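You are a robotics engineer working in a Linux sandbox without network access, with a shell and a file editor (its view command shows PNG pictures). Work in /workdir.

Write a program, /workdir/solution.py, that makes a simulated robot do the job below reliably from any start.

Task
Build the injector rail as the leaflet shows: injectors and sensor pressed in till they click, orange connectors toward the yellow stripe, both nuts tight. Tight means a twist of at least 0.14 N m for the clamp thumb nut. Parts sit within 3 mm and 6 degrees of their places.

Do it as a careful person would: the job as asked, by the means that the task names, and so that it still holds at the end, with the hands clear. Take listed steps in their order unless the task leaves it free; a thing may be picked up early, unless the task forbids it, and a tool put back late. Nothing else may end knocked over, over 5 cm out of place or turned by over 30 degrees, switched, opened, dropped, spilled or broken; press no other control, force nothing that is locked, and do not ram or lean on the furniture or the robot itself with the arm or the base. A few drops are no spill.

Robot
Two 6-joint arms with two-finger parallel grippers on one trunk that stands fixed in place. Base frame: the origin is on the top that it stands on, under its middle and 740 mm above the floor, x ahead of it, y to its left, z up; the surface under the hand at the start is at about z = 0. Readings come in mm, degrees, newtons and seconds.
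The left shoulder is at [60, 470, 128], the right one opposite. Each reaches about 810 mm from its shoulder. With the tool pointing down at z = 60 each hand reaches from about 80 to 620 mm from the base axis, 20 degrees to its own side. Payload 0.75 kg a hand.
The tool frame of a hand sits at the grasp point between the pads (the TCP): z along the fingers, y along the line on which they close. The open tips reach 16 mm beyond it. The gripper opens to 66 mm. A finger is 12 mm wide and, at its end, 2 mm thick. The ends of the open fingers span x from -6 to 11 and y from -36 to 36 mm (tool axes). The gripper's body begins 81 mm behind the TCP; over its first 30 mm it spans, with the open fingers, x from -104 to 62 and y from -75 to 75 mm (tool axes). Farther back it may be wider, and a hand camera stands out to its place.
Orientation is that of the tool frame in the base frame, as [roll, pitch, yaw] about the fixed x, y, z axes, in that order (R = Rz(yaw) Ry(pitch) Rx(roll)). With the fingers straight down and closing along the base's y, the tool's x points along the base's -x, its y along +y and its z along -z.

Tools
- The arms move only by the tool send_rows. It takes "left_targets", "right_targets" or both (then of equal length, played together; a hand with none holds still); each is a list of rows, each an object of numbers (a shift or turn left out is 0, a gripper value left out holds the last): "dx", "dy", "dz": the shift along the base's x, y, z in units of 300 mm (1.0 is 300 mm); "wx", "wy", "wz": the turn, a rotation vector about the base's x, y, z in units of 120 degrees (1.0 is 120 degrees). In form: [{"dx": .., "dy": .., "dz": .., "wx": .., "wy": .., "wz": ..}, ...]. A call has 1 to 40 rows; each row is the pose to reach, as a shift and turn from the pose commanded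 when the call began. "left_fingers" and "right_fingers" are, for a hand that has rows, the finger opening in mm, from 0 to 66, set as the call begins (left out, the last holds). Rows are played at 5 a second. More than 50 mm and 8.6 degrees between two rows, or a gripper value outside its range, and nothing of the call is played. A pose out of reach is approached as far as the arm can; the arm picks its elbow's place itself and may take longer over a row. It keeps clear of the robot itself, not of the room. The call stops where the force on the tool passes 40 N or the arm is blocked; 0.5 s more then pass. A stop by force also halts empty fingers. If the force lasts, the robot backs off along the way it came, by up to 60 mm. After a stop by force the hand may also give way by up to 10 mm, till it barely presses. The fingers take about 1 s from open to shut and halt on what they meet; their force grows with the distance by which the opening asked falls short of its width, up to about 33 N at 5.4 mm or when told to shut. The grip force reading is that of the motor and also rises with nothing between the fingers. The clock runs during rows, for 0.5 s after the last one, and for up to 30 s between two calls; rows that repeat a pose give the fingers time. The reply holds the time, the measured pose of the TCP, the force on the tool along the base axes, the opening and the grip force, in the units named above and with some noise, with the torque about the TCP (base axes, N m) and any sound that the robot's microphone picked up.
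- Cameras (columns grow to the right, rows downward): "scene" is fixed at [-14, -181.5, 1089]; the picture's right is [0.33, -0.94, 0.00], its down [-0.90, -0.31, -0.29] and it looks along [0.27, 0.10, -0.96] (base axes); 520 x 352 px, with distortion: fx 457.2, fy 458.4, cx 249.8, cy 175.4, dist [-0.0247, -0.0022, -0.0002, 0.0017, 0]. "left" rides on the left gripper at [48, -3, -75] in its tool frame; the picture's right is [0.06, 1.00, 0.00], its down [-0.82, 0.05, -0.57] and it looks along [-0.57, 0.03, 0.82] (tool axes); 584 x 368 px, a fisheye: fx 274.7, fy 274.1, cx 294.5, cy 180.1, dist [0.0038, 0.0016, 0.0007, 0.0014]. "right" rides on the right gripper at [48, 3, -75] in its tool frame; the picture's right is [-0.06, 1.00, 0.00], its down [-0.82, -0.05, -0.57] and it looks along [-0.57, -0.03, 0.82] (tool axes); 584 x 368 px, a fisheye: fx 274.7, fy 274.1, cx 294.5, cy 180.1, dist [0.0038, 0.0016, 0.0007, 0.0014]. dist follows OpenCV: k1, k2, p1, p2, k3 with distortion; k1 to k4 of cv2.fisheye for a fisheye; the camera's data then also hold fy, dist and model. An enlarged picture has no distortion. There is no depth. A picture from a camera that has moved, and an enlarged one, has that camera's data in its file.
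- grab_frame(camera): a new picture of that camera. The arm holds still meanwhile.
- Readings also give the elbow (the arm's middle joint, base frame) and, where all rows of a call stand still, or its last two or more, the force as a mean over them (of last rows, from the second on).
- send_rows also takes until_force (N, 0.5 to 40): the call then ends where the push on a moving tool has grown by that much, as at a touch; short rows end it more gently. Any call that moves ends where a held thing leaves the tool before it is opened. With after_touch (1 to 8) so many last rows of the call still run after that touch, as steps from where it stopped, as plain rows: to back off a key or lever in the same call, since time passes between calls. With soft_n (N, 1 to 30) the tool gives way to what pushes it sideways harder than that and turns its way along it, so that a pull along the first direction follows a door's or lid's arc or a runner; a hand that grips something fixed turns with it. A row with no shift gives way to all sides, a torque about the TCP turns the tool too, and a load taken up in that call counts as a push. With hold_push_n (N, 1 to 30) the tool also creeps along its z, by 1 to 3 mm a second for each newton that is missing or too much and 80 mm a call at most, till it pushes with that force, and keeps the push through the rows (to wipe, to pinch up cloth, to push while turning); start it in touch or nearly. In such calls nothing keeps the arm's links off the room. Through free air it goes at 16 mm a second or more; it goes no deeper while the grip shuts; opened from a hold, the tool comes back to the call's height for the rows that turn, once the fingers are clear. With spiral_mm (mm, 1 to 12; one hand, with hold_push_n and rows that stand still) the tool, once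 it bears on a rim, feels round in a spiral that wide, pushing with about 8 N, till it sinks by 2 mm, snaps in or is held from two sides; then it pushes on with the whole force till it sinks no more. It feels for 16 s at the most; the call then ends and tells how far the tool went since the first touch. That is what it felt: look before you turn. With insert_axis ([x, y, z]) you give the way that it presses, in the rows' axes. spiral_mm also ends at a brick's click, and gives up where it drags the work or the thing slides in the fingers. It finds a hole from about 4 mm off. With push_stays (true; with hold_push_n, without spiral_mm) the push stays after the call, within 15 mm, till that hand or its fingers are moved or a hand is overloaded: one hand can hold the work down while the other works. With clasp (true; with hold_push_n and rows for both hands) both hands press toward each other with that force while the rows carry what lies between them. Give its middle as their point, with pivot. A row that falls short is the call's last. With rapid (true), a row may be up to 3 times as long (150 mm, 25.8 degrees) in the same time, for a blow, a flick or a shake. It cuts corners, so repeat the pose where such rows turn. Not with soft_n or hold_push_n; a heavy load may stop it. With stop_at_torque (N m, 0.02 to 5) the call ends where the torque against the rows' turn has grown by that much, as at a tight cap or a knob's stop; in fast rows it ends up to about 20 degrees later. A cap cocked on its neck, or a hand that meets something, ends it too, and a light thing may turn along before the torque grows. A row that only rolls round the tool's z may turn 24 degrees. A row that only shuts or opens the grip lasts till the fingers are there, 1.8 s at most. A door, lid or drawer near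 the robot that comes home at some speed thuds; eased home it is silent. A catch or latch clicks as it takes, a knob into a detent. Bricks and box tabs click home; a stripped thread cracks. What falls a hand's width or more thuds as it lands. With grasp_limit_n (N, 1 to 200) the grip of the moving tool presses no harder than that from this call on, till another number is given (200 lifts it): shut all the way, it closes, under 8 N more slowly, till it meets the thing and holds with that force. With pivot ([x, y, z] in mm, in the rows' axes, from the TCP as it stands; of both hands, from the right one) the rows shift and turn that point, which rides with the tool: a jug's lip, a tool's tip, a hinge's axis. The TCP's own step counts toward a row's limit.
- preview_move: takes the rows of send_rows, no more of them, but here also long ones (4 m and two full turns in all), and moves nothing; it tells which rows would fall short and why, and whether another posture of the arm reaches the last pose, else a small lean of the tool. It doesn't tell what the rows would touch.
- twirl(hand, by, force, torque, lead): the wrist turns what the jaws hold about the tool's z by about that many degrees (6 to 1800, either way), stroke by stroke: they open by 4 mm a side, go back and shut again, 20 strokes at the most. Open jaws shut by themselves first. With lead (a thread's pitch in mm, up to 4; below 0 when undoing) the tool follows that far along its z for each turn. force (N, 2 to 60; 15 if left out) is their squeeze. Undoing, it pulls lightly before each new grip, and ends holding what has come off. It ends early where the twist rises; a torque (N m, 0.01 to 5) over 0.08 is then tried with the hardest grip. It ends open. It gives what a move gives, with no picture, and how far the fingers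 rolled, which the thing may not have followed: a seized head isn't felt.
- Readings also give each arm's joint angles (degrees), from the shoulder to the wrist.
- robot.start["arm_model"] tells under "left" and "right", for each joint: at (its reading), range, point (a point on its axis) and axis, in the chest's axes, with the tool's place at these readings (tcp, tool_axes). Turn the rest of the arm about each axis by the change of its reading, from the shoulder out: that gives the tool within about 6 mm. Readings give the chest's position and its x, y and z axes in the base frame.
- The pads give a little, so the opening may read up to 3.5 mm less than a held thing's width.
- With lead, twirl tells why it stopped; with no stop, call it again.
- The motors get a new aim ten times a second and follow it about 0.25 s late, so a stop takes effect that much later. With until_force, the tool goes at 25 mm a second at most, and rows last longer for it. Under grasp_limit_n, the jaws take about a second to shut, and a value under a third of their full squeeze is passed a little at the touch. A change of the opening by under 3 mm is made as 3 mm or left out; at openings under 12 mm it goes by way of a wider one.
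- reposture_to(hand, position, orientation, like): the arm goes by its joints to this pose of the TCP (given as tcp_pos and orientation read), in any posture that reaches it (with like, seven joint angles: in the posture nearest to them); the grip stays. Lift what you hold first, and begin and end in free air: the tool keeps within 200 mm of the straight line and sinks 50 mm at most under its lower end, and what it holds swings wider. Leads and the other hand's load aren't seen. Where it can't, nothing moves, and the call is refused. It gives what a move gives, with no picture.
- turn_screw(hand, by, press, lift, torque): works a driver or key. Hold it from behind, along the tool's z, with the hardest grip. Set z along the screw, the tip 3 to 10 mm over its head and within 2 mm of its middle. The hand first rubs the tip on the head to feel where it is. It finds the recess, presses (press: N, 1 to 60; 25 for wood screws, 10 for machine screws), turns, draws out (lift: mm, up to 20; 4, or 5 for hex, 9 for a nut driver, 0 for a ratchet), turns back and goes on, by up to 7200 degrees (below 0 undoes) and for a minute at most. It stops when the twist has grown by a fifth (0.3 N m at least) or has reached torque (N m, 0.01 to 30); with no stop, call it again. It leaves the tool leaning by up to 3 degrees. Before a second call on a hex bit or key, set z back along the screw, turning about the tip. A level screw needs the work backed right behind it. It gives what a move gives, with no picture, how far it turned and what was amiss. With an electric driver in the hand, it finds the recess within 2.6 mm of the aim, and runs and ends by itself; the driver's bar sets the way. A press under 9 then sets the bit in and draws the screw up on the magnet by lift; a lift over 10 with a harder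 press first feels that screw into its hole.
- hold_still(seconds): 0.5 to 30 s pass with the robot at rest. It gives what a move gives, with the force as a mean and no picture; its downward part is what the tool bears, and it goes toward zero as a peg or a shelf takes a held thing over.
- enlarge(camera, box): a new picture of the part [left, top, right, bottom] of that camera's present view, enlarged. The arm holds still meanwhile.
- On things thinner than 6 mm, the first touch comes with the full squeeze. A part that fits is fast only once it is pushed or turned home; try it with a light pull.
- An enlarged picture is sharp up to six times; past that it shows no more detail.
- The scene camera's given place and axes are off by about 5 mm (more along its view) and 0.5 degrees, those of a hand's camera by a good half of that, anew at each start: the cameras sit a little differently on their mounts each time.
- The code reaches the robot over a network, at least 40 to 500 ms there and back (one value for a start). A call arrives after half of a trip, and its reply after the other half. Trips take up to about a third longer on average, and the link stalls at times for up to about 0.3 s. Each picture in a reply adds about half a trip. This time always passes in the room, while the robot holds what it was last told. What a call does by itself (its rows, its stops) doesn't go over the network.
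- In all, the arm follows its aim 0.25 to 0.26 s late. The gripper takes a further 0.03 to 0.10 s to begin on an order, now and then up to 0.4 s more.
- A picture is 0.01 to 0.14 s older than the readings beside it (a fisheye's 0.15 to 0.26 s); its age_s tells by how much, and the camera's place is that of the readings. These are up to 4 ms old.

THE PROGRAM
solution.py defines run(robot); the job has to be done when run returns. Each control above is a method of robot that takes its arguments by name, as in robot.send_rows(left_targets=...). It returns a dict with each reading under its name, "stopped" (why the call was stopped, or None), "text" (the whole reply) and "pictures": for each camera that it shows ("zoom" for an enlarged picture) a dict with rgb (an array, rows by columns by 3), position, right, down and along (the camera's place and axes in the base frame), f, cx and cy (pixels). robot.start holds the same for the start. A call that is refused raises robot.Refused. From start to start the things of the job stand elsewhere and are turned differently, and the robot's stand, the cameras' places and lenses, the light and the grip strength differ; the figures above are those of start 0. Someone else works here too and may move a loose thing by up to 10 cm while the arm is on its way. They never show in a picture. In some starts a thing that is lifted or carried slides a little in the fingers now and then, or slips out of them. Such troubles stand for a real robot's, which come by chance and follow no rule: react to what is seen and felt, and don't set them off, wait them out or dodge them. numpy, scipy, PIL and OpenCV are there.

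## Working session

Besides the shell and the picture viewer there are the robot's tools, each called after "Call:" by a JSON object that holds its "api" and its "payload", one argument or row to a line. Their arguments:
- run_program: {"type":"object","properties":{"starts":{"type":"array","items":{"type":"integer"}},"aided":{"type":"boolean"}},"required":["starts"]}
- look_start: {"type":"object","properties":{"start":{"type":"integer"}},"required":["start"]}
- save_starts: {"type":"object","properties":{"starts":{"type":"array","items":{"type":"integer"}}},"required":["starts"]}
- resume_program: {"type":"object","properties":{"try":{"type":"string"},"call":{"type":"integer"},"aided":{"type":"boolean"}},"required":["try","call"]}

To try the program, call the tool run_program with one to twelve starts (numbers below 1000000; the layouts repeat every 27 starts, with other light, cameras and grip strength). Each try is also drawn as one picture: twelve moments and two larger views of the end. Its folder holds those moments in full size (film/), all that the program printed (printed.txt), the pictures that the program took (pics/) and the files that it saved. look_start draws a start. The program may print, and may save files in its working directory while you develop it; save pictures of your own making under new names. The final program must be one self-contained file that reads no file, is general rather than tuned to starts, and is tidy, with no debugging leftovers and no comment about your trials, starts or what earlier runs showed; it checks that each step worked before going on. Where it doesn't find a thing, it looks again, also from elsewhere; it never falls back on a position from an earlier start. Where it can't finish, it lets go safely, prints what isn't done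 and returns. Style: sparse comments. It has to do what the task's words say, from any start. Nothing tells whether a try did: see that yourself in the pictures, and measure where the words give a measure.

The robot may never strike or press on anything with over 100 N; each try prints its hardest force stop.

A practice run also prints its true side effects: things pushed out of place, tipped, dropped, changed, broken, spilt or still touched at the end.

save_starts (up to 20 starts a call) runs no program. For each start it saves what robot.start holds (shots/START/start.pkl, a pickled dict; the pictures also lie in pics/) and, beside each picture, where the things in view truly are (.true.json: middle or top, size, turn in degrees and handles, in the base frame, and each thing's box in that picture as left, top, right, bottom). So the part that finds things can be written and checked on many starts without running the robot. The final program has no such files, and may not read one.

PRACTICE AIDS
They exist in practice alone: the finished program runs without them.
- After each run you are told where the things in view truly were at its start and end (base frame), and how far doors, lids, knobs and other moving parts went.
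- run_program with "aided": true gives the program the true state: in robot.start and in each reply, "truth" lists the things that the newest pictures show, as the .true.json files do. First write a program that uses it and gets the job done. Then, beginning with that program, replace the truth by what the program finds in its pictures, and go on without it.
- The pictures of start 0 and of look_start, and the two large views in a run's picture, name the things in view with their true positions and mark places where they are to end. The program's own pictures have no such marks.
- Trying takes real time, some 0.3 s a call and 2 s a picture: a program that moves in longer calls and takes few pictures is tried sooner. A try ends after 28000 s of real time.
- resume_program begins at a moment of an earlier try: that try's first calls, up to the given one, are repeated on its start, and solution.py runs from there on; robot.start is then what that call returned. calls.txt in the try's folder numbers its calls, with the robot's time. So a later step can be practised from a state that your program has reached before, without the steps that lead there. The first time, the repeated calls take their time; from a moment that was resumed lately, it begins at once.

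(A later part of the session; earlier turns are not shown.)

```bash
cd /workdir; cat src/h_find.py
```

```text
# ---------------------------------------------------------------- finding and measuring

KINDS = ('long block', 'square block', 'bar', 'injector', 'sensor', 'nut', 'seal')
STATIONS = [(290, 110), (120, 170), (260, 400), (440, 370), (450, 130), (70, 10), (330, 560), (130, 320), (560, 250), (200, 250), (340, -30)]


def resting(kind, T, give=1):
    """The spread of a thing's pose where it rests; with more give, it may be propped up."""
    if kind == 'bar':
        return spread_along(T, (6, 6, .4 * give, .3, .5 * give, 6))
    if kind in RESTS and abs(T[2, 2]) < .7:
        return spread_along(turn(Z * heading(T[:3, 2])), (6, 6, .3 * give, 4 if kind == 'injector' else .1, .6 * give, 6))
    return spread_along(np.eye(3), (6, 6, .4 * give, .5 * give, .5 * give, .1 if kind in ('seal', 'nut', 'sensor') else 6))


def levelled(thing, T):
    """The nearest pose in which a thing stands straight or lies flat."""
    axis = T[:3, 2]
    S = nudge(T, np.r_[0, 0, 0, angles(swing(axis, axis * (Z if abs(axis[2]) > .7 else X + Y)))], thing.centre)
    return shift(0, 0, thing.bottom(T) - thing.bottom(S)) @ S


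def tumbles(thing, T, level, arm):
    """The other ways in which a seal or a nut may rest where it is."""
    homeward = heading(arm.base[:3, 3] - T[:3, 3])
    ways = [spin(Z * (homeward + yaw)) @ TUMBLED[thing.kind][0] for yaw in range(-75, 90 if thing.kind == 'seal' else 270, 30)]
    ways += RESTS[thing.kind] + TUMBLED[thing.kind][1:]
    return [shift(*(apply(T, thing.centre) - apply(S, thing.centre))[:2], level) @ S for S in ways if between(S[:3, 2], T[:3, 2]) > 10]


class Finder(Planner):
    def __init__(self, robot):
        super().__init__(robot)
        self.rail, self.cal, self.surveyed = None, None, False
        self.fitted = {}  # the parts' seats on the rail, by kind and place

    def vacant(self, kind):
        return [x for x in PLACES[kind] if (kind, x) not in self.fitted]

    def lacking(self, kind):
        return len(self.of(kind)) < (len(self.vacant(kind)) if kind in PLACES else 1)

    def state(self, arm, tag, T=None, point=(0, 0, 0)): #dev
        log(f'  t{arm.reply["time_s"]:.0f}', tag, '' if T is None else difference(arm.tool, T, point), 'F', arm.force, 'open', arm.opening, arm.reply[arm.side + '_finger_force'], says(arm)) #dev

    def show(self, arm, tag, shape, picture, fit, guess): #dev
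        n = dump(tag, picture, [(shape, fit.T)], [(fingers(arm.opening), arm.tool)]) #dev
        log(f'  #{n}', tag, '%.2f' % fit.score, fit.count, difference(fit.T, guess, fit.centre), *['%s %.1f' % kv for kv in getattr(fit, 'shares', {}).items()]) #dev

    def screens(self, arm, thing):
        out = [(fingers(arm.opening), arm.tool)]
        if arm.held not in (None, thing):
            out.append((arm.held.shape, arm.tool @ arm.hold))
        if thing is not self.rail:
            out.append((self.rail.shape, self.rail.T))
        return out

    def overlook(self, arm, point, distance=400, lowest=300):
        """Takes the camera to where it looks down on a point, clear of the fingers; false if it cannot."""
        options = []
        for yaw, pitch, roll in itertools.product(range(0, 360, 20), range(-25, 66, 10), (0, -20, 20)):
            T = arm.view(point, distance, downward(yaw, pitch, roll), 15)
            T = shift(0, 0, max(0, lowest - T[2, 3])) @ T
            slant = between(apply(T, arm.mount()[:3, 3]) - point, Z)
            options.append((self.strain(arm, T) + (slant / 15) ** 2 + norm(arm.solve(T) - arm.q) / 90, T))
        for cost, T in sorted(options, key=lambda o: o[0])[:40]:
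            if cost < np.inf and self.room(arm, arm.solve(T)) >= 25:
                self.go(arm, T)
                if not arm.held and arm.opening < 60:
                    arm.grip(66, rows=3)
                return True
        return False

    def nearest_arm(self, point):
        return min(self.arms, key=lambda arm: norm(arm.base[:3, 3] - point) + 60 * arm.parked)

    def tour(self, near=None):
        """Takes the hands over the table, first round a point if one is given, and yields the arm at each stop."""
        stops = [] if near is None else [(self.nearest_arm(near), near * (1, 1, 0) + d) for d in np.vstack([0 * Z, ring(110, 0, n=3)])]
        for stations in (STATIONS[:5], STATIONS[5:]):
            stops += [(arm, np.array([x, y * arm.sign, 0.])) for arm in sorted(self.arms, key=lambda a: a.parked) for x, y in stations]
        for arm, point in stops:
            if self.overlook(arm, point):
                yield arm

    def scene(self):
        return Picture(self.robot.grab_frame(camera='scene')['pictures']['scene'])

    def get_bearings(self):
        """Finds the leaflet and the rail, calibrates the arms on the rail, and then finds the rest."""
        for arm in self.arms:
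            self.park(arm)
        for picture in itertools.chain([self.scene()], (arm.look() for arm in self.tour())):
            for kind in ('leaflet', 'rail'):
                found = [] if self.of(kind) else spot(kind, [View(picture, self.of('leaflet'))])
                log(kind, [('%.2f' % s, T[:2, 3], heading(T[:3, 0])) for s, T in found[:2]], dump('start', picture)) #dev
                if found and found[0][0] > .82:
                    self.things.append(Thing(kind, found[0][1]))
            if self.of('leaflet') and self.of('rail'):
                break
        if not self.of('rail'):
            raise Trouble('the rail is not to be seen')
        self.rail = self.of('rail')[0]
        self.cal = Calibration(self.arms, self.rail)
        for arm in self.arms:
            self.calibrate(arm)
        pictures = []
        for arm in self.tour():
            pictures.append(self.scan(arm, KINDS))
            if len(pictures) >= 10 and not any(map(self.lacking, KINDS)):
                break
        for leaflet in self.of('leaflet'):
            found = spot('leaflet', [View(picture) for picture in pictures], near=leaflet.T)
            log('leaflet', [('%.2f' % s, T[:2, 3], heading(T[:3, 0])) for s, T in found[:2]]) #dev
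            if found and found[0][0] > .85:
                leaflet.T = found[0][1]
        self.place_wall()
        self.surveyed = True

    def calibrate(self, arm):
        """Finds the arm's errors from the sight of its fingertips, and of the rail from several sides."""
        picture = arm.look(apply(arm.tool, (0, 0, 5)), 110)
        T = arm.tool
        for reach in (8, 1.5):
            fit = Fit(fingers(arm.opening, True), T, picture, reach=reach, spread=(4, 4, 4, .3, .3, .3))
            T = fit.T
        if fit.score > .4:
            self.cal.update(arm, picture, fit, True)
        log(arm.side, 'fingers', fit.score, arm.error[9:]) #dev
        known = False
        for yaw, pitch, roll, distance in ((0, 15, 0, 330), (0, -15, 0, 230), (70, 10, -20, 250), (140, 25, 0, 230), (-70, 10, 20, 250), (-140, 25, 0, 230)):
            point = apply(self.rail.T, (15, 0, 20))
            outward = (point - arm.base[:3, 3]) * (1, 1, 0)
            for back in range(0, 300, 20):
                T = shift(*-back * unit(outward)) @ arm.view(point, distance, downward(heading(outward) + yaw, pitch, roll))
                T[2, 3] = max(T[2, 3], 135)
                if arm.reaches(T, 4) and self.room(arm, arm.solve(T)) >= 25:
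                    self.go(arm, T)
                    known = (known and self.fix_rail(arm, self.rail.T, 0)) or self.spot_rail(arm)
                    break
        log(arm.error, self.cal.x[30:]) #dev

    def fix_rail(self, arm, guess, play=1.):
        """Fits the whole rail near a guess and learns from it; false if it is not there."""
        picture = arm.look(apply(guess, (15, 0, 30)), 340)

        def fitted(T):
            for reach in (16, 2.5):
                fit = Fit(self.rail.shape, T, picture, self.screens(arm, self.rail), reach, (15, 15, 15, 4, 4, 4), slack=.5)
                T = fit.T
            return fit

        fit = fitted(guess)
        # The ports repeat, so a fit may be one port off.
        for step in (-40, 40):
            while .3 < fit.score < .93 and (other := fitted(fit.T @ shift(step, 0, 0))).score > fit.score + .03:
                log('  ALIAS', fit.score, other.score) #dev
                fit = other
        self.show(arm, 'whole rail', self.rail.shape, picture, fit, self.rail.T) #dev
        if fit.score > .55:
            self.cal.follow(arm, picture, fit, play)
        return fit.score > .55

    def spot_rail(self, arm):
        found = spot('rail', [View(arm.look(), self.of('leaflet'))])
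        return any(self.fix_rail(arm, T) for score, T in found[:2] if score > .45)

    def find_rail(self):
        """Looks for the rail anew, and gives the arm that sees it."""
        for arm in self.tour(self.rail.middle):
            if self.fix_rail(arm, self.rail.T, 9) or self.spot_rail(arm):
                for thing in self.things:
                    if thing.seat is not None:
                        thing.T = self.rail.T @ thing.seat
                return arm
        raise Trouble('the rail is not to be seen')

    def sight_rail(self, arm, point, learn=False, guess=None, spread=(2, 2, 1.2, .4, .4, .6), size=200, slides=(0, -3.5, 3.5, -7, 7)):
        """The rail as this arm's camera sees it round one of its points; where too little of it shows, as it was last known."""
        guess = self.rail.T if guess is None else guess
        picture = arm.look(apply(guess, point), size)
        for reach in (3.5, 9):
            # Little but its ports and ends tells where the rail is lengthwise.
            fits = [Fit(self.rail.shape, guess @ shift(x, 0, 0), picture, self.screens(arm, self.rail), reach, spread, point, .5) for x in slides]
            fit = max(fits, key=lambda f: f.evidence - .02 * norm(difference(f.T, guess, point)[:2]) ** 2)
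            self.show(arm, 'rail', self.rail.shape, picture, fit, guess) #dev
            if fit.score > .55:
                break
        else:
            if fit.count > 70 and fit.score < .4:
                raise Trouble('the rail is not where it was')
            fit.T, fit.spread = guess, spread
        if learn and fit.score > .6:
            self.cal.follow(arm, picture, fit)
            fit.T = arm.tool @ arm.mount() @ inv(picture.pose) @ fit.T
        return fit

    def identify(self, arm, thing, guesses, reach):
        """The best fit of a resting thing, from guesses, in a close picture; it may turn out to have tumbled or to be propped up."""
        kind, middle, level = thing.kind, apply(guesses[0], thing.centre), thing.bottom(guesses[0])
        picture = arm.look(middle, 2 * thing.radius + 2 * reach + 24)
        screens, sight = self.screens(arm, thing), picture.pose[:3, 3] - middle
        close = norm(sight) < 220

        def best_of(poses, reach, give=1):
            slack = .8 if kind == 'nut' and not close else .25
            return max((Fit(thing.shape, T, picture, screens, reach, resting(kind, T, give), slack=slack) for T in poses), key=lambda f: f.score)

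        best = best_of([levelled(thing, T) for T in guesses], reach)
        if kind in TUMBLED and .15 < best.score < .85:
            # From straight above, a nut looks the same either way up.
            other = best_of([T for T in tumbles(thing, best.T, level, arm) if T[2, 2] * best.T[2, 2] > -.5 or between(sight, Z) > 18], 6)
            log('     plain %.2f tumbled %.2f' % (best.score, other.score), other.T[:3, 2]) #dev
            best = other if other.score > best.score + .05 else best
        if kind in GRIPS:
            for tilts, enough in (([0 * Z], .55 if kind == 'seal' else .9), (ring(14, 0, n=4), {'seal': .65, 'bar': 0}.get(kind, .8) * (best.score > .3))):
                if best.score < enough:
                    tilted = [nudge(best.T, np.r_[0, 0, norm(a) / 5, a], thing.centre) for a in tilts]
                    propped = best_of(tilted + guesses[:1], min(reach, 6), 12)
                    log('     flat %.2f propped %.2f' % (best.score, propped.score), difference(propped.T, best.T, thing.centre)) #dev
                    best = propped if propped.score > best.score + .1 else best
            # Size tells depth poorly: what seems sunk into its support is nearer along the line of sight.
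            top = ground(apply(best.T, thing.centre), self.of('rail', 'long block', 'square block', 'bar'))
            best.T = shift(*sight / sight[2] * max(0, top * (level > top - 4) - 2 * close - thing.bottom(best.T))) @ best.T
        self.show(arm, thing.kind, thing.shape, picture, best, guesses[0]) #dev
        return best

    def scan(self, arm, kinds):
        """Adds the things that this camera sees well and that are not known yet; gives its wide picture."""
        picture = arm.look()
        dump('wide', picture) #dev
        view, eye = View(picture, self.of('leaflet')), picture.pose[:3, 3]
        for kind in filter(self.lacking, kinds):
            small = kind in RESTS
            found = spot(kind, [view], self.of('rail', 'long block', 'square block', 'bar') * small)
            guesses = [(T, apply(T, LOOKS[kind][0][1].mean(0))) for score, T in found if score > (.55 if small else .8)]
            while guesses and self.lacking(kind):
                first = guesses[0][1]
                same = [between(key - eye, first - eye) < 2 for _, key in guesses]
                group = [T for (T, key), alike in zip(guesses, same) if alike and not self.covered(key, eye, kind)]
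                guesses = [g for g, alike in zip(guesses, same) if not alike]
                if group and between(eye - first, Z) < 38:
                    thing = Thing(kind, group[0])
                    fit = self.identify(arm, thing, group, 6)
                    # The rail's own edges can pass for a good share of a part's.
                    if fit.score > (.84 if kind in ('nut', 'bar') and self.rail.distance(apply(fit.T, thing.cloud)) < 3 else .6):
                        thing.T = fit.T
                        self.things.append(thing)
                        log('FOUND', kind, thing.middle, thing.T[:3, 2]) #dev
        return picture

    def covered(self, point, eye, kind):
        """Whether what shows at a point is a thing that is known already."""
        return any(hidden(apply(inv(t.T), [point]), apply(inv(t.T), eye), t.shape, 9 if t.kind == kind else 2)[0] for t in self.things)

    def search(self, kind, near=None):
        """Looks till one more thing of a kind is found."""
        known = len(self.of(kind))
        for count, arm in enumerate(self.tour(near)):
            self.scan(arm, [kind])
            if len(self.of(kind)) > known or (known and count >= 3):
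                return
        raise Trouble('no %s is to be seen' % kind)

    def check_hold(self, arm):
        """Measures how the thing sits in the fingers, between whose pads it can only slide and swivel."""
        thing, shape = arm.held, arm.held.shape
        if not arm.gripping:
            raise Trouble('the %s is not in the fingers' % thing.kind)
        if thing.kind == 'seal':
            squash = inv(arm.hold) @ np.diag([1, min(1, (arm.opening + 1) / 18), 1, 1]) @ arm.hold
            shape = [Solid(apply(squash, s.points), s.colour) for s in shape]
        T, grasp = arm.tool @ arm.hold, apply(inv(arm.hold), BITE)
        picture, screens = arm.look(apply(T, thing.centre), 2 * thing.radius + 30), self.screens(arm, thing)
        fit = Fit(shape, T, picture, screens, 3, spread_along(arm.tool, (1, .3, .5, .15, .15, .2)), grasp)
        swivels = [nudge(fit.T, np.r_[0, 0, 0, arm.tool[:3, 1] * a], grasp) for a in ((0, -12, 12) if fit.score < .65 else (0,))]
        loose = spread_along(arm.tool, (2, .3, .7, .15, 6, .2) if thing.kind == 'seal' and fit.score > .6 else (4, .3, 4, .15, 6, .2))
        slid = max((Fit(shape, S, picture, screens, 8, loose, grasp) for S in swivels), key=lambda f: f.score)
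        log('     firm %.2f slid %.2f' % (fit.score, slid.score), difference(inv(arm.tool) @ slid.T, arm.hold, grasp)) #dev
        fit = slid if slid.score > fit.score + .08 else fit
        self.show(arm, 'hold', shape, picture, fit, T) #dev
        if fit.score < .4:
            raise Trouble('the %s sits badly in the fingers' % thing.kind)
        arm.hold = inv(arm.tool) @ fit.T
        if thing.kind == 'injector' and between(arm.hold[:3, 2], (inv(arm.taken_at) @ thing.T)[:3, 2]) > 7:
            raise Trouble('the injector has swivelled in the fingers')
```

```bash
cd /workdir; sed -n 1,330p src/i_job.py
```

```text
# ---------------------------------------------------------------- handling the parts

# Heights on the rail: fast in place, standing there loosely, and about to enter.
SEAT = {'seal': 29.5, 'injector': 13.5, 'sensor': 21.5, 'bar': SHOULDER, 'nut': SHOULDER + 8}
LOOSE = dict(SEAT, injector=15.5, sensor=23.5, nut=STUD_TOP - 2)
ENTRY = {'seal': RAIL_TOP, 'injector': 40.5, 'sensor': RAIL_TOP, 'bar': STUD_TOP, 'nut': STUD_TOP}
PECKS = ((0, 0), (1.2, 0), (-1.2, 0), (0, 1.2), (0, -1.2))


def cocked(seat):
    """A seal's seat, and the ways in which it may hang askew there."""
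    return [seat] + [nudge(seat, np.r_[0, 0, 2, a], (0, 0, 5.5)) for tilt in (22, 45) for a in ring(tilt, 0, n=6)]


def sits(seat):
    return between(seat[:3, 2], Z) < 12 and min(norm(apply(seat, (0, 0, 5.5)) - (x, 0, SEAT['seal'] + 5.5)) for x in PORTS) < 3


class Handler(Finder):
    def __init__(self, robot):
        super().__init__(robot)
        self.last_seen = {}
        self.shaken = 0  # mishaps since the last step that worked

    def lose(self, thing, place=None):
        self.things.remove(thing)
        self.last_seen[thing.kind] = thing.middle if place is None else place

    def confirm(self, arm, thing, G, reach):
        """Measures a thing that lies before the fingers; false if it is gone, or if the grasp G no longer suits it."""
        planned = thing.T
        if thing.seat is not None:
            thing.seat, rail = self.examine(arm, thing, [thing.seat], (1.2, 1.2, .8, 8, 8, .1), first=True)
            thing.T = rail @ thing.seat
        elif (fit := self.identify(arm, thing, [planned], reach)).score > .48:
            thing.T = fit.T
        else:
            log('  GONE') #dev
            self.lose(thing)
            return False
        change, T = difference(thing.T, planned, thing.centre), thing.T @ G
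        for other in self.of(*KINDS):
            if other is not thing and other.seat is None and other.distance(thing.middle[None], 70) < 70:
                other.T = shift(*change[:2], 0) @ other.T
        opening = arm.opening if arm.opening > WIDTH[thing.kind] + 8 else WIDTH[thing.kind]
        if not (norm(change[:3]) < 12 and norm(change[3:]) < 10 and arm.reaches(T, -1) and self.crowding(T, opening, thing, True) < np.inf): log('  replan', change) #dev
        return norm(change[:3]) < 12 and norm(change[3:]) < 10 and arm.reaches(T, -1) and self.crowding(T, opening, thing, True) < np.inf

    def feel_table(self, arm, thing, G):
        """Corrects the arm's height by touching the table with the open fingers, where they are to go near it."""
        points, flat = hand_points(arm.opening), shift(0, 0, -thing.bottom(thing.T)) @ thing.T
        hand = apply(flat @ G, points)
        gap = hand[:, 2].min()
        if 1 < gap < 9 and thing.bottom(thing.T) < 7 and clearance(np.vstack([hand - gap * Z, apply(flat, thing.cloud)]), self.others(thing), 3) > 1:
            level = arm.touch(points)
            log('  LEVEL', arm.side, thing.kind, level, 'seen %.1f' % thing.bottom(thing.T), thing.middle) #dev
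            if level is not None and abs(level) < 9:
                arm.felt, thing.T = arm.felt - level, flat
            arm.line(thing.T @ G, 5)

    def pick(self, arm, thing, G):
        """Takes a thing by the grasp G; false if it did not lie as planned."""
        arm.grip(self.gape(thing.T @ G, thing)[1])
        self.go(arm, shift(0, 0, 25) @ thing.T @ G)
        if not self.confirm(arm, thing, G, 12):
            return False
        arm.line(shift(0, 0, 15) @ thing.T @ G)
        arm.line(thing.T @ G, 5)
        self.feel_table(arm, thing, G)
        if not self.confirm(arm, thing, G, 7):
            return False
        T = thing.T @ G
        arm.settle(T, across=1, along=.8)
        self.state(arm, 'at', T) #dev
        if norm(difference(T, arm.tool)[:3]) > 4:
            raise Trouble('the hand does not get to the ' + thing.kind)
        arm.grip(*GRIPS[thing.kind][3:], 6)
        self.state(arm, 'gripped', T) #dev
        arm.held, arm.hold, arm.taken_at, thing.seat = thing, inv(arm.tool) @ thing.T, T, None
        bite, axis = apply(G, BITE), arm.hold[:3, 2]
        arm.hold = nudge(arm.hold, np.r_[0, -apply(arm.hold, bite)[1], 0, angles(swing(axis, axis * (1, 0, 1)))], bite)
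        arm.line(shift(0, 0, 25) @ T)
        self.check_hold(arm)
        return True

    def let_go(self, arm, away=25 * Z):
        thing = arm.held
        thing.T = arm.tool @ arm.hold
        arm.push(0)
        arm.held = None
        arm.grip(GRIPS[thing.kind][2] - 3, rows=3)
        arm.line(shift(*away) @ arm.tool)

    def lay_down(self, arm, T):
        """Sets the held thing down with the tool near T, as low as both can go."""
        points = np.vstack([apply(arm.hold, arm.held.cloud), hand_points(arm.opening)])
        T = shift(0, 0, 2 - min(0, apply(T, points)[:, 2].min())) @ T
        self.go(arm, shift(0, 0, 20) @ T)
        arm.settle(T, across=5, along=2, tilt=2)
        arm.touch(points)
        self.state(arm, 'laid', T) #dev
        self.let_go(arm)

    def choose(self, kind, targets):
        """Which thing to take next, one astray on the rail first, and how: (thing, plan, whether that is only a first leg)."""
        if kind in self.last_seen or not self.of(kind):
            self.search(kind, self.last_seen.pop(kind, None))
        plans = [(self.carry(thing, thing.T, targets, fine=True), thing) for thing in self.of(kind)]
        for plan, thing in sorted(plans, key=lambda p: (self.rail.distance(p[1].cloud) > 6, p[0][0] if p[0] else np.inf)):
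            relay = self.relay(thing, targets, plan[0] - 3 if plan else np.inf)
            if relay or plan:
                return thing, relay or plan, bool(relay)
        for thing in self.of(kind):
            self.lose(thing)
        raise Trouble('there is no way to carry the ' + kind)

    def fetch(self, kind, step=15):
        """Takes a thing so that it can go to a vacant place, by way of the table if need be; gives the arm, the thing and its pose there."""
        height = ENTRY[kind]
        for _ in range(10):
            strays = [thing for thing in self.of(*PLACES) if thing.kind != kind or len(self.of(kind)) > 1]
            x = max(self.vacant(kind), key=lambda x: clearance(apply(self.rail.T, [(x, 0, height)]), strays, 20))
            thing, (cost, arm, G, target), relay = self.choose(kind, self.rail.T @ np.array(turned(shift(x, 0, height), step)))
            log('plan', thing.kind, 'relay' if relay else 'direct', arm.side, '%.1f' % cost, thing.middle, arm.solve(thing.T @ G), (thing.T @ G)[:3, 2], '->', target[:3, 3], arm.solve(target @ G), (target @ G)[:3, 2]) #dev
            seat = inv(self.rail.T) @ target
            self.tried.append(thing.T @ G)
            if self.pick(arm, thing, G):
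                self.tried.append(target @ G)
                if not relay:
                    return arm, thing, seat
                self.lay_down(arm, target @ inv(arm.hold))
                thing.T = target
        raise Trouble('could not get hold of the ' + kind)

    def bring(self, arm, place):
        """Carries the held thing to a place on the rail, making sure of the rail from above, and measures it in the fingers."""
        if norm(difference(self.rail.T @ place @ inv(arm.hold), arm.tool)) > 45:
            above = arm.solve(arm.within_reach(self.rail.T @ place @ inv(arm.hold)))
            self.go(arm, arm.tool_at(self.raised(arm, above, arm.tool_at(above)[2, 3] + max(10, 105 - place[2, 3]))[-1]))
            self.sight_rail(arm, place[:3, 3] * (1, 1, 0) + RAIL_TOP * Z, learn=True, size=300)
        T = self.rail.T @ place @ inv(arm.hold)
        arm.line(T) if norm(difference(T, arm.tool)) < 45 else self.go(arm, T)
        self.check_hold(arm)

    def poise(self, arm, rail, entry, lift):
        """The tool pose from which a dip by lift, or more with a stretched arm, takes the held thing to its entry pose on the rail."""
        T = rail @ entry @ inv(arm.hold)
        if not arm.reaches(T, -1):
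            raise Trouble('out of reach')
        q = arm.solve(T)
        return arm.tool_at(arm.dipped(q, -lift - max(0, 60 - q[2]) / 5, arm.hold[:3, 3]))

    def align(self, arm, entry, lift, across):
        """Poises the held thing before its entry pose, as the camera sees it and the rail."""
        self.bring(arm, shift(0, 0, 14) @ entry)
        tip = arm.hold[:3, 3]
        for looks in range(6):
            rail = self.sight_rail(arm, entry[:3, 3], learn=looks == 0).T
            T = self.poise(arm, rail, entry, lift)
            self.state(arm, 'align', T, tip) #dev
            if arm.settle(T, tip, 1.3 * across, 1.3, 1.3, tries=0):
                break
            arm.settle(T, tip, across, 1, 1)
        return rail

    def lower(self, arm, rail, goal):
        """Dips the held thing to a height on the rail, or till it bears on something; gives what is left to go."""
        def left():
            return (inv(rail) @ arm.tool @ arm.hold)[2, 3] - goal

        arm.dip(left(), arm.hold[:3, 3])
        for more in (0, 1, 2):
            self.state(arm, 'lower %.1f' % left()) #dev
            if left() < 1 or (more and arm.force[2] > 3):
                break
            arm.dip(left() + 1 + more, arm.hold[:3, 3], relax=False)
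        return left()

    def measure(self, arm, thing, guesses, rail, spread, reach=3., least=.45):
        """The pose of a thing that stands on the rail."""
        picture = arm.look(apply(guesses[0], thing.centre), 2 * thing.radius + 30)
        screens = [(fingers(arm.opening), arm.tool), (self.rail.shape, rail)]
        fit = max((Fit(thing.shape, T, picture, screens, reach, spread, slack=.35) for T in guesses), key=lambda f: f.score)
        self.show(arm, 'set ' + thing.kind, thing.shape, picture, fit, guesses[0]) #dev
        if fit.score < least:
            raise Missing('the %s is not where it was put' % thing.kind)
        return fit.T

    def examine(self, arm, thing, guesses, spread, reach=3., first=False):
        """Measures a thing from guesses in the rail's frame; gives its pose there, and the rail's. One missed at first sight is lost."""
        rail = self.sight_rail(arm, guesses[0][:3, 3], learn=first).T
        try:
            return inv(rail) @ self.measure(arm, thing, rail @ np.array(guesses), rail, spread, reach), rail
        except Missing:
            if first:
                self.lose(thing)
            raise

    def put(self, thing, seat):
        thing.seat, thing.T = seat, self.rail.T @ seat

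    def standing(self, kind):
        """The thing of a kind that has been stood on the rail but is not fast yet, if there is one."""
        return next((thing for thing in self.of(kind) if thing.seat is not None), None)

    def review(self, arm):
        """Looks whether a lost part has ended up in one of its places."""
        for kind, x in [(kind, x) for kind in self.last_seen for x in self.vacant(kind)]:
            if kind in self.last_seen:
                thing, rail = Thing(kind, np.eye(4)), self.rail.T
                seat = shift(x, 0, LOOSE[kind])
                seats = np.array({'seal': cocked, 'injector': partial(turned, step=30)}.get(kind, lambda seat: [seat])(seat))
                with suppress(Missing):
                    found = inv(rail) @ self.measure(arm, thing, rail @ seats, rail, (1, 1, 1, 2, 2, 9 if kind == 'injector' else .1), 2, .65)
                    self.put(thing, seat @ spin(Z * heading(found[:3, 0]) * (kind == 'injector')))
                    self.things.append(thing)
                    del self.last_seen[kind]
                    log('ADOPTED', kind, x) #dev

    def check_seals(self, arm):
        """Looks at the seals that no injector covers yet; one that is in doubt has to be seen to again."""
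        for x in self.vacant('injector'):
            if clearance(apply(self.rail.T, [(x, 0, 40)]), self.of('injector')) > 10:
                thing = Thing('seal', np.eye(4))
                self.put(thing, self.fitted.pop(('seal', x)))
                self.things.append(thing)
                self.reshape()
                with suppress(Missing):
                    self.measure(arm, thing, [thing.T], self.rail.T, (1, 1, .5, 1, 1, .1), 2, .72)
                    self.mount(thing, thing.seat)

    def mount(self, thing, seat):
        self.things.remove(thing)
        self.fitted[thing.kind, round(seat[0, 3])] = seat
        self.reshape()

    def reshape(self):
        """Makes the fitted parts a part of the rail's shape, less the holes that they cover."""
        shape = SHAPES['rail']
        for (kind, x), seat in self.fitted.items():
            shape = [s for s in shape if s.planes is not None or abs(s.points[:, 0].mean() - x) > 1]
            shape += [Solid(apply(seat, s.points), s.colour) for s in SHAPES[kind]]
        self.rail.shape = shape

    def sweep(self, arm, q, opening, thing):
        """The angles between which the last joint can turn, from posture q, without the hand meeting anything."""
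        def free(angle):
            points = apply(arm.tool_at(q + ROLL_JOINT * (angle - q[5])), hand_points(opening))
            return clearance(points[points[:, 2] > 110], self.others(thing), 10) > 8

        low, high = q[5], q[5]
        while low > LOWEST[5] + 5 and free(max(low - 10, LOWEST[5] + 5)):
            low = max(low - 10, LOWEST[5] + 5)
        while high < HIGHEST[5] - 5 and free(min(high + 10, HIGHEST[5] - 5)):
            high = min(high + 10, HIGHEST[5] - 5)
        return low, high

    def overhand(self, thing, poses, height, opening):
        """Takes a hand over a thing, coaxial, so that it can turn it through these poses; gives the arm and the grasp."""
        best = np.inf, None, None
        for arm, azimuth in itertools.product(self.arms, range(0, 360, 10)):
            G = pose(downward(azimuth), Z * (height + 16))
            tools = np.array(poses) @ G
            cost = self.strain(arm, tools, True).max() + arm.parked + 2.5 * (thing.kind == 'injector') * (1 - G[1, 0])
            if cost < best[0]:
                cost += max(self.crowding(T, opening, thing) for T in tools)
            if cost < best[0] and len(poses) > 1:
                low, high = self.sweep(arm, arm.solve(tools[0]), opening, thing)
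                cost += 0 if low <= arm.solve(tools[1])[5] <= high else 20
            if cost < best[0]:
                best = cost, arm, G
        _, arm, G = best
        if not arm:
            raise Trouble('cannot reach over the ' + thing.kind)
        arm.grip(opening)
        self.go(arm, shift(0, 0, 28) @ poses[0] @ G)
        return arm, G

    def lodged(self, arm):
        """Whether the held thing has already entered one of its places."""
        x, y, z = (inv(self.rail.T) @ arm.tool @ arm.hold)[:3, 3]
        return z < ENTRY[arm.held.kind] - 3 and any(np.hypot(x - place, y) < 3.5 for place in self.vacant(arm.held.kind))

    def recover(self):
        """Frees the hands after a mishap; what they still hold stays in its place or goes back to where it was taken."""
        for arm in self.arms:
            thing, place = arm.held, arm.tool[:3, 3]
            if thing:
                with suppress(Trouble):
                    arm.grip(*GRIPS[thing.kind][3:], 6)
                    if arm.gripping:
                        self.let_go(arm) if self.lodged(arm) else self.lay_down(arm, arm.taken_at)
                        place = thing.middle
                self.lose(thing, place)
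                arm.held = None
            if not arm.parked:
                arm.grip(min(66, max(arm.opening + 8, 24)), rows=3)
                arm.arrive(self.raised(arm, arm.q, 130))


# ---------------------------------------------------------------- the job


class Job(Handler):
    def put_seal(self):
        thing = next((thing for thing in self.of('seal') if thing.seat is not None and sits(thing.seat)), None)
        if thing:
            arm, _ = self.overhand(thing, [thing.T], 13, 26)
        else:
            arm, thing, seat = self.fetch('seal')
            rail = self.align(arm, shift(0, 0, -1) @ seat, 3.5, .45)
            self.lower(arm, rail, SEAT['seal'])
            self.state(arm, 'down', rail @ seat @ inv(arm.hold), arm.hold[:3, 3]) #dev
            self.let_go(arm)
            self.put(thing, shift(0, 0, SEAT['seal'] - RAIL_TOP) @ seat)
        seat = shift(min(PORTS, key=lambda x: abs(x - thing.seat[0, 3])), 0, SEAT['seal'])
        for again in (False, True):
            found, _ = self.examine(arm, thing, cocked(seat), (1.5, 1.5, 1.2, 10, 10, .1), 2.5, first=True)
            self.put(thing, found)
            log('SEAL', difference(found, seat, thing.centre), tr(arm, 'seal', thing.middle)) #dev
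            if again or not 6 < between(found[:3, 2], Z) < 38:
                break
            arm = self.pat(thing, seat)
        if not sits(found):
            raise Trouble('the seal does not sit in its port')
        self.mount(thing, seat)

    def pat(self, thing, seat):
        """Presses a seal that hangs askew down flat with the fingertips; gives the arm."""
        arm, G = self.overhand(thing, [self.rail.T @ seat], 9.5, 13)
```

```bash
cd /workdir; sed -n 330,600p src/i_job.py; cat dev/devkit.py dev/x7.py dev/build.sh
```

```text
        arm, G = self.overhand(thing, [self.rail.T @ seat], 9.5, 13)
        T = self.sight_rail(arm, seat[:3, 3], learn=True).T @ seat @ G @ shift(-PAD, 0, 0)
        above = arm.tool_at(arm.dipped(arm.solve(T), -8))
        arm.settle(above)
        arm.dip(arm.tool[2, 3] - T[2, 3])
        self.state(arm, 'patted', T) #dev
        arm.line(shift(0, 0, 25) @ T)
        arm.grip(26, rows=3)
        return arm

    def stand(self, kind):
        """Puts an injector or the sensor loosely into its port."""
        mouth = ENTRY[kind]
        arm, thing, seat = self.fetch(kind)
        for across, along in PECKS:
            side = (seat @ inv(arm.hold))[:3, 1]
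            rail = self.align(arm, shift(*(across * np.cross(side, Z) + along * side - Z)) @ seat, 4, .5)
            left = self.lower(arm, rail, mouth - 6)
            self.state(arm, 'dipped', rail @ seat @ inv(arm.hold), arm.hold[:3, 3]) #dev
            if left < 2:
                break
            arm.line(shift(0, 0, 8) @ arm.tool)
        else:
            raise Trouble('the %s does not enter its port' % kind)
        T = rail @ shift(0, 0, LOOSE[kind] + 2.5 - mouth) @ seat @ inv(arm.hold)
        arm.line(T, 3, learn=0)
        self.state(arm, 'down', rail @ seat @ inv(arm.hold), arm.hold[:3, 3]) #dev
        if norm(difference(T, arm.tool, arm.hold[:3, 3])[:2]) > 4.5:
            raise Trouble('the %s went beside its port' % kind)
        self.let_go(arm, -25 * arm.tool[:3, 2])
        self.put(thing, shift(0, 0, LOOSE[kind] - mouth) @ seat)
        log('STOOD', tr(arm, thing.kind, thing.middle)) #dev
        return thing

    def press_in(self, kind):
        """Stands an injector or the sensor in its port, turns the connector to the stripe, and presses till it clicks."""
        thing, keyed = self.standing(kind) or self.stand(kind), kind == 'injector'
        height, width = (65, 22) if keyed else (40, 24)
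        spread = (1.2, 1.2, 2, 2, 2, 8 if keyed else .1)
        x = thing.seat[0, 3]
        seat = shift(x, 0, SEAT[kind]) @ spin(Z * 180)
        arm, G = self.overhand(thing, [thing.T] + [self.rail.T @ seat] * keyed, height, width)
        guesses = [shift(0, 0, up) @ thing.seat @ spin(Z * a) for up in (0, 8) for a in (0, -30, 30)[:1 + 2 * keyed]]
        stood, rail = self.examine(arm, thing, guesses, spread, 4, first=not thing.clicked)
        log('   stands', stood[:3, 3], stood[:3, 2], heading(stood[:3, 0])) #dev
        top = apply(stood, Z * height)
        T = rail @ shift(*top - Z * height) @ spin(Z * heading(stood[:3, 0])) @ G
        arm.heard = ''
        arm.line(T, 5)
        arm.settle(T, across=.5)
        arm.grip(0, 200, 5)
        self.state(arm, 'gripped', T) #dev
        if not arm.gripping:
            raise Trouble('missed the ' + kind)
        upright_there = rail @ shift(x, 0, stood[2, 3]) @ spin(Z * heading(stood[:3, 0])) @ G
        if norm(top[:2] - (x, 0)) > 1.5 or stood[2, 3] > seat[2, 3] + 5:
            arm.settle(upright_there, across=.6, tries=4)
            arm.push(5)
            self.state(arm, 'righted', upright_there) #dev
        if keyed:
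            arm.roll(arm.q[5] + arm.solve(rail @ seat @ G)[5] - arm.solve(T)[5], 12)
            self.put(thing, shift(0, 0, 2) @ seat)
            for _ in range(4):
                stood, _ = self.examine(arm, thing, [thing.seat @ spin(Z * a) for a in (0, -20, 20)], spread)
                askew = wrap(heading(stood[:3, 0]) - 180)
                log('   askew %.1f' % askew, tr(arm, thing.kind, thing.middle)) #dev
                if abs(askew) < 1.5:
                    break
                arm.roll(arm.q[5] + askew)
        T = arm.tool
        with suppress(Stopped):
            for force in (32, 38, 44, 50):
                if not thing.clicked and 'snap' not in arm.heard:
                    arm.stroke(force)
                    self.state(arm, 'push %d' % force, T) #dev
        thing.clicked |= 'snap' in arm.heard
        arm.push(0)
        arm.grip(width, rows=3)
        arm.line(shift(0, 0, 28) @ T)
        stood, _ = self.examine(arm, thing, [seat, shift(0, 0, 8) @ seat], spread, 4)
        log('PRESSED', arm.heard, stood[:3, 3], stood[:3, 2], heading(stood[:3, 0]), tr(arm, thing.kind, thing.middle), tr(arm, 'rail', thing.middle)) #dev
        if not thing.clicked:
            raise Trouble('the %s did not click' % kind)
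        if keyed and abs(wrap(heading(stood[:3, 0]) - 180)) > 4:
            raise Trouble('the connector does not face the stripe')
        self.mount(thing, seat)

    def set_bar(self):
        arm, thing, seat = self.fetch('bar', 180)
        for across, along in PECKS:
            # The bar hides the rail below it, so the rail is sighted from either side.
            self.bring(arm, shift(0, 32, 14) @ seat)
            fit = self.sight_rail(arm, seat[:3, 3], size=400)
            arm.line(self.rail.T @ shift(0, -32, 14) @ seat @ inv(arm.hold))
            rail = self.sight_rail(arm, seat[:3, 3], guess=fit.T, spread=fit.spread, size=400).T
            T = self.poise(arm, rail, shift(along, across, 0) @ seat, 3)
            arm.line(shift(0, 0, 6) @ T)
            self.check_hold(arm)
            T = self.poise(arm, rail, shift(along, across, 0) @ seat, 3)
            arm.settle(T, arm.hold[:3, 3], .4, 1, .3)
            self.state(arm, 'poised', T, arm.hold[:3, 3]) #dev
            if self.lower(arm, rail, STUD_TOP - 6) < 2:
                break
            arm.line(shift(0, 0, 14) @ arm.tool)
        else:
            raise Trouble('the bar does not go over the studs')
        arm.line(shift(0, 0, SHOULDER + 2 - (inv(rail) @ arm.tool @ arm.hold)[2, 3]) @ arm.tool, 3, learn=0)
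        self.state(arm, 'down', rail @ seat @ inv(arm.hold), arm.hold[:3, 3]) #dev
        self.let_go(arm, 40 * Z)
        self.put(thing, shift(0, 0, SHOULDER - STUD_TOP) @ seat)
        return arm, thing, rail

    def put_bar(self):
        thing = self.standing('bar')
        if thing:
            arm, _ = self.overhand(thing, [thing.T], 25, 33)
            rail = self.sight_rail(arm, thing.seat[:3, 3], size=400).T
        else:
            arm, thing, rail = self.set_bar()
        seat, T = thing.seat, rail @ thing.seat
        picture = arm.look(apply(T, thing.centre), 400)
        fit = Fit(thing.shape, T, picture, [(fingers(arm.opening), arm.tool)], 4, spread_along(rail, (1, 1, 5, .5, 3, .5)), thing.centre)
        self.show(arm, 'set bar', thing.shape, picture, fit, T) #dev
        log('BAR', tr(arm, 'bar', thing.middle)) #dev
        thing.T, thing.seat = fit.T, None
        if fit.score < .5:
            self.lose(thing)
        if fit.score < .5 or abs(difference(fit.T, T, thing.centre)[2]) > 3.5:
            raise Trouble('the bar does not lie on the shoulders of the studs')
        self.mount(thing, seat)

    def start_nut(self):
        """Sets a nut on its stud and turns it, till a light pull shows that the thread has caught."""
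        arm, thing, seat = self.fetch('nut')
        arm.grip(0, 200, 3)
        q = arm.solve(self.rail.T @ seat @ inv(arm.hold))
        low, high = self.sweep(arm, q, arm.opening, thing)
        seat = seat @ spin(Z * (q[5] - np.clip(high - 200, low, q[5])))
        for across, along in PECKS:
            rail = self.align(arm, shift(across, along, 0) @ seat, 3, .4)
            tip = arm.hold[:3, 3]
            arm.dip((inv(rail) @ arm.tool @ arm.hold)[2, 3] - STUD_TOP + 4, tip)
            self.state(arm, 'dipped', rail @ seat @ inv(arm.hold), tip) #dev
            arm.push(6, tip)
            self.state(arm, 'pushed', rail @ seat @ inv(arm.hold), tip) #dev
            log('      ', tr(arm, 'nut', (rail @ seat)[:3, 3])) #dev
            arm.roll(min(high, arm.q[5] + 200), 8, stop_at_torque=.15)
            self.state(arm, 'turned', rail @ seat @ inv(arm.hold), tip) #dev
            log('      ', tr(arm, 'nut', (rail @ seat)[:3, 3])) #dev
            before = arm.tool[2, 3]
            arm.dip(-4.5, tip)
            log('   rise %.1f' % (arm.tool[2, 3] - before), arm.force, tr(arm, 'nut', (rail @ seat)[:3, 3]), tr(arm, 'rail', thing.middle)) #dev
            if arm.tool[2, 3] < before + 2.2:
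                self.let_go(arm)
                self.put(thing, shift(seat[0, 3], 0, LOOSE['nut']))
                return thing
            arm.line(shift(0, 0, 10) @ arm.tool)
        raise Trouble('the nut does not catch on the stud')

    def screw_on(self):
        """Runs a nut down in strokes of the wrist, each centred on it anew, and tightens it."""
        thing = self.standing('nut') or self.start_nut()
        arm, G = self.overhand(thing, [thing.T], 3.5, 31)
        found, rail = self.examine(arm, thing, [thing.seat], (2, 2, .5, .3, .3, .1), 4, first=True)
        log('  nut at', found[:3, 3]) #dev
        low, high = self.sweep(arm, arm.solve(thing.T @ G), 31, thing)
        place = apply(rail, thing.seat[:3, 3])

        def seen():
            return self.measure(arm, thing, [pose(None, place)], shift(*place - apply(rail, thing.seat[:3, 3])) @ rail, (2, 2, .01, .3, .3, .1), 5)[:3, 3]

        def centre(point):
            arm.settle(pose(downward(heading(arm.tool[:3, 0]) + 180), point + G[:3, 3]), across=.35, along=1, tilt=.7)

        # Seen from two sides, the nut shows how far the camera is off the wrist's axis.
        arm.roll(min(high, low + 180))
        centre(place)
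        before, axes = seen(), arm.tool[:2, :2]
        arm.roll(low)
        friction = np.median([arm.roll(arm.q[5] + 3) and arm.torque[2] for _ in range(5)])
        bias = np.linalg.solve(axes - arm.tool[:2, :2] + .05 * np.eye(2), (before - seen())[:2]).clip(-2.5, 2.5)
        log('  sweep', low, high, 'friction', friction, 'bias', bias) #dev
        turns, twists = 0, []
        while turns < 10 and len(twists) < 5 and not (twists and max(twists) > .25 - .02 * len(twists)):
            place[:2] = seen()[:2] - arm.tool[:2, :2] @ bias
            centre(place)
            self.state(arm, 'centred %.1f' % turns, pose(None, place + G[:3, 3])) #dev
            start = arm.q[5]
            arm.grip(0, 200, 5)
            if not arm.roll(high, 8, stop_at_torque=.1):
                twists += self.tighten(arm, high, friction)
            self.state(arm, 'turned', pose(None, place + G[:3, 3])) #dev
            turns += (arm.q[5] - start) / 360
            sunk = min((arm.q[5] - start) / 360, thing.seat[2, 3] - SEAT['nut'])
            self.put(thing, shift(0, 0, -sunk) @ thing.seat)
            place[2] -= sunk
            arm.grip(31, rows=3)
            arm.roll(low)
        arm.line(shift(0, 0, 25) @ arm.tool)
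        log('NUT', turns, twists, tr(arm, 'nut', thing.middle), tr(arm, 'rail', thing.middle)) #dev
        if max(twists + [0]) < .17:
            raise Trouble('the nut does not come tight')
        self.mount(thing, shift(thing.seat[0, 3], 0, SEAT['nut']))

    def tighten(self, arm, limit, friction):
        """Turns on in small steps till the twist is enough or the fingers slip; gives the twist reached, if it had begun to rise."""
        readings, most = [0], 0
        for _ in range(22):
            if arm.q[5] > limit - 3:
                break
            arm.roll(arm.q[5] + 3)
            readings.append(arm.torque[2] - friction)
            twist = np.mean(readings[-2:])
            most = max(most, twist)
            if twist > .25 or twist < most - .08:
                break
        log('  twist', np.array(readings)) #dev
        return [most] * bool(most > .1)

    def undone(self):
        return [kind for kind in PLACES for _ in self.vacant(kind)]

    def advance(self):
        """Looks the rail over and does the first step of the leaflet that is still open."""
        if not self.surveyed:
            return self.get_bearings()
        arm = self.find_rail()
        self.review(arm)
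        kind = self.undone()[0]
        log('=====', kind, len(self.vacant(kind))) #dev
        if kind == 'injector':
            if kind in self.last_seen:
                return self.search(kind, self.last_seen.pop(kind))
            self.check_seals(arm)
            while self.vacant('seal'):
                log('  SEAL IN DOUBT') #dev
                self.put_seal()
        {'seal': self.put_seal, 'bar': self.put_bar, 'nut': self.screw_on}.get(kind, partial(self.press_in, kind))()

    def work(self):
        """Goes on till all is fitted, looking again after each mishap; gives up when they keep coming."""
        mishaps = 0
        while self.undone():
            try:
                if self.shaken:
                    self.recover()
                self.advance()
                self.shaken = 0
                save(self) #dev
            except (Trouble, np.linalg.LinAlgError, self.robot.Refused) as trouble:
                log('TROUBLE', repr(trouble)) #dev
                if max(a.reply['time_s'] for a in self.arms) > TIME_CAP: raise RuntimeError('time cap') #dev
                self.shaken, mishaps = self.shaken + 1, mishaps + 1
                if self.shaken > 10 or mishaps > 50:
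                    raise

    def withdraw(self):
        for move in [self.recover] + [partial(self.park, arm) for arm in sorted(self.arms, key=lambda arm: arm.parked)]:
            with suppress(Trouble, self.robot.Refused):
                move()


# ---- development aids
import pickle as _pk, os as _os, time as _time
np.set_printoptions(precision=2, suppress=True, linewidth=200)
TIME_CAP = 2900
_F = open('out.txt', 'w', buffering=1); _N = [0]; _os.makedirs('dbg', exist_ok=True)
def log(*a): print(*a, file=_F)
def dump(tag, picture, items=(), screens=()):
    im = np.ascontiguousarray(picture.rgb[:, :, ::-1]); eye = inv(picture.pose)
    for (shape, T), col in zip(items, [(0, 255, 255), (255, 255, 0), (255, 0, 255), (0, 255, 0)] * 9):
        for x, y in outline(shape, eye @ T, picture, [(s, eye @ S) for s, S in screens])[1]:
            cv2.circle(im, (int(x * 16), int(y * 16)), 10, col, -1, cv2.LINE_AA, 4)
    _N[0] += 1; name = f'dbg/{_N[0]:03d}_{tag.replace(" ", "_")}'
    cv2.imwrite(name + '.jpg', im, [1, 92])
    _pk.dump(dict(data=picture.data, pose=picture.pose, items=[T for _, T in items], screens=screens and [S for _, S in screens]), open(name + '.pkl', 'wb'))
    return _N[0]
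def truth_things(truth):
    out = []
    for t in truth:
        c, yaw, n = np.array(t['centre']), t['yaw'], t['name']; flat = pose(turn(Z * yaw), c * [1, 1, 0])
        if n == 'injector rail body': out.append(Thing('rail', flat @ shift(-12.5, 0, 0)))
        elif n == 'injector seal': out.append(Thing('seal', flat))
        elif n == 'clamp bar': out.append(Thing('bar', flat))
        elif n == 'clamp thumb nut': out.append(Thing('nut', flat))
        elif n == 'injector block': out.append(Thing('long block', flat))
        elif n == 'sensor block': out.append(Thing('square block', flat))
        elif n == 'leaflet': out.append(Thing('leaflet', flat @ shift(0, -96.5, 0)))
        elif n == 'gas injector': out.append(Thing('injector', flat @ shift(0, 0, 11) @ spin(-Z * 90) @ spin(Y * 90) @ spin(-Z * 10) @ shift(0, -7, -39)))
        elif n == 'pressure sensor': out.append(Thing('sensor', flat @ shift(0, 0, 10.4) @ spin(Y * 90) @ shift(0, 0, -23)))
    return out
NAMES = {'seal': 'injector seal', 'injector': 'gas injector', 'sensor': 'pressure sensor', 'bar': 'clamp bar', 'nut': 'clamp thumb nut', 'rail': 'injector rail body'}
def tr(arm, kind, p):
    if 'truth' not in arm.robot.start: return ''
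    c = [t for t in arm.robot.grab_frame(camera=arm.side).get('truth', []) if t['name'] == NAMES[kind]]
    if not c: return None
    t = min(c, key=lambda t: norm(np.array(t['centre'][:2]) - p[:2])); return t['centre'], t['yaw'], t.get('tilt')
def says(arm): return ' | '.join(l for l in arm.reply['text'].split('\n') if not l.startswith(('left', 'right', 'chest', 'time_s')))
def save(J, name=None):
    name = name or 'step%02d' % len(J.fitted)
    _pk.dump((J.cal.x, J.cal.P, J.fitted, [(t.kind, t.T, t.seat) for t in J.things], [(a.aim, a.lag, a.parked, a.hold, a.held and J.things.index(a.held), a.taken_at) for a in J.arms]), open(name + '.pkl', 'wb'))
    log('SAVED', name, max(a.reply['time_s'] for a in J.arms), 'cpu %.0f' % _time.process_time())
def restore(J, path):
    x, P, J.fitted, things, arms = _pk.load(open(path, 'rb')); J.things = []
    for k, T, seat in things:
        t = Thing(k, T); J.things.append(t); t.seat = seat
    J.rail = J.of('rail')[0]; J.cal = Calibration(J.arms, J.rail); J.cal.x, J.cal.P = x, P; J.cal.publish(); J.reshape(); J.surveyed = True
    if not J.of('wall'): J.things += [Thing('wall', shift(780, 0, 0)), Thing('wall', spin(Z * 90))]; J.place_wall()
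    J.arms[0].wall = J.of('wall')[1].T[1, 3]
    for a, (aim, lag, parked, hold, held, at) in zip(J.arms, arms): a.aim, a.lag, a.parked, a.hold, a.held, a.doubt, a.taken_at = aim, lag, parked, hold, held and J.things[held], 0, at
    return J
def resumed(robot, path):
    s = dict(robot.hold_still(seconds=.5)); s['pictures'] = {}
    for c in ('left', 'right'):
        r = robot.grab_frame(camera=c); s['pictures'][c] = r['pictures'][c]
    if 'truth' in r: s['truth'] = r['truth']
    robot.start = s
    return restore(Job(robot), path)
def go_through(J):
    try:
        J.work(); log('DONE')
    except Exception:
        import traceback; log(traceback.format_exc())
    J.withdraw()
def run(robot):
    go_through(Job(robot))
#!/bin/bash
# build.sh EXPERIMENT : sources + aids + experiment -> solution.py
cd /workdir; cat src/[a-z]_*.py dev/devkit.py $1 > solution.py; python3 -m py_compile solution.py
```

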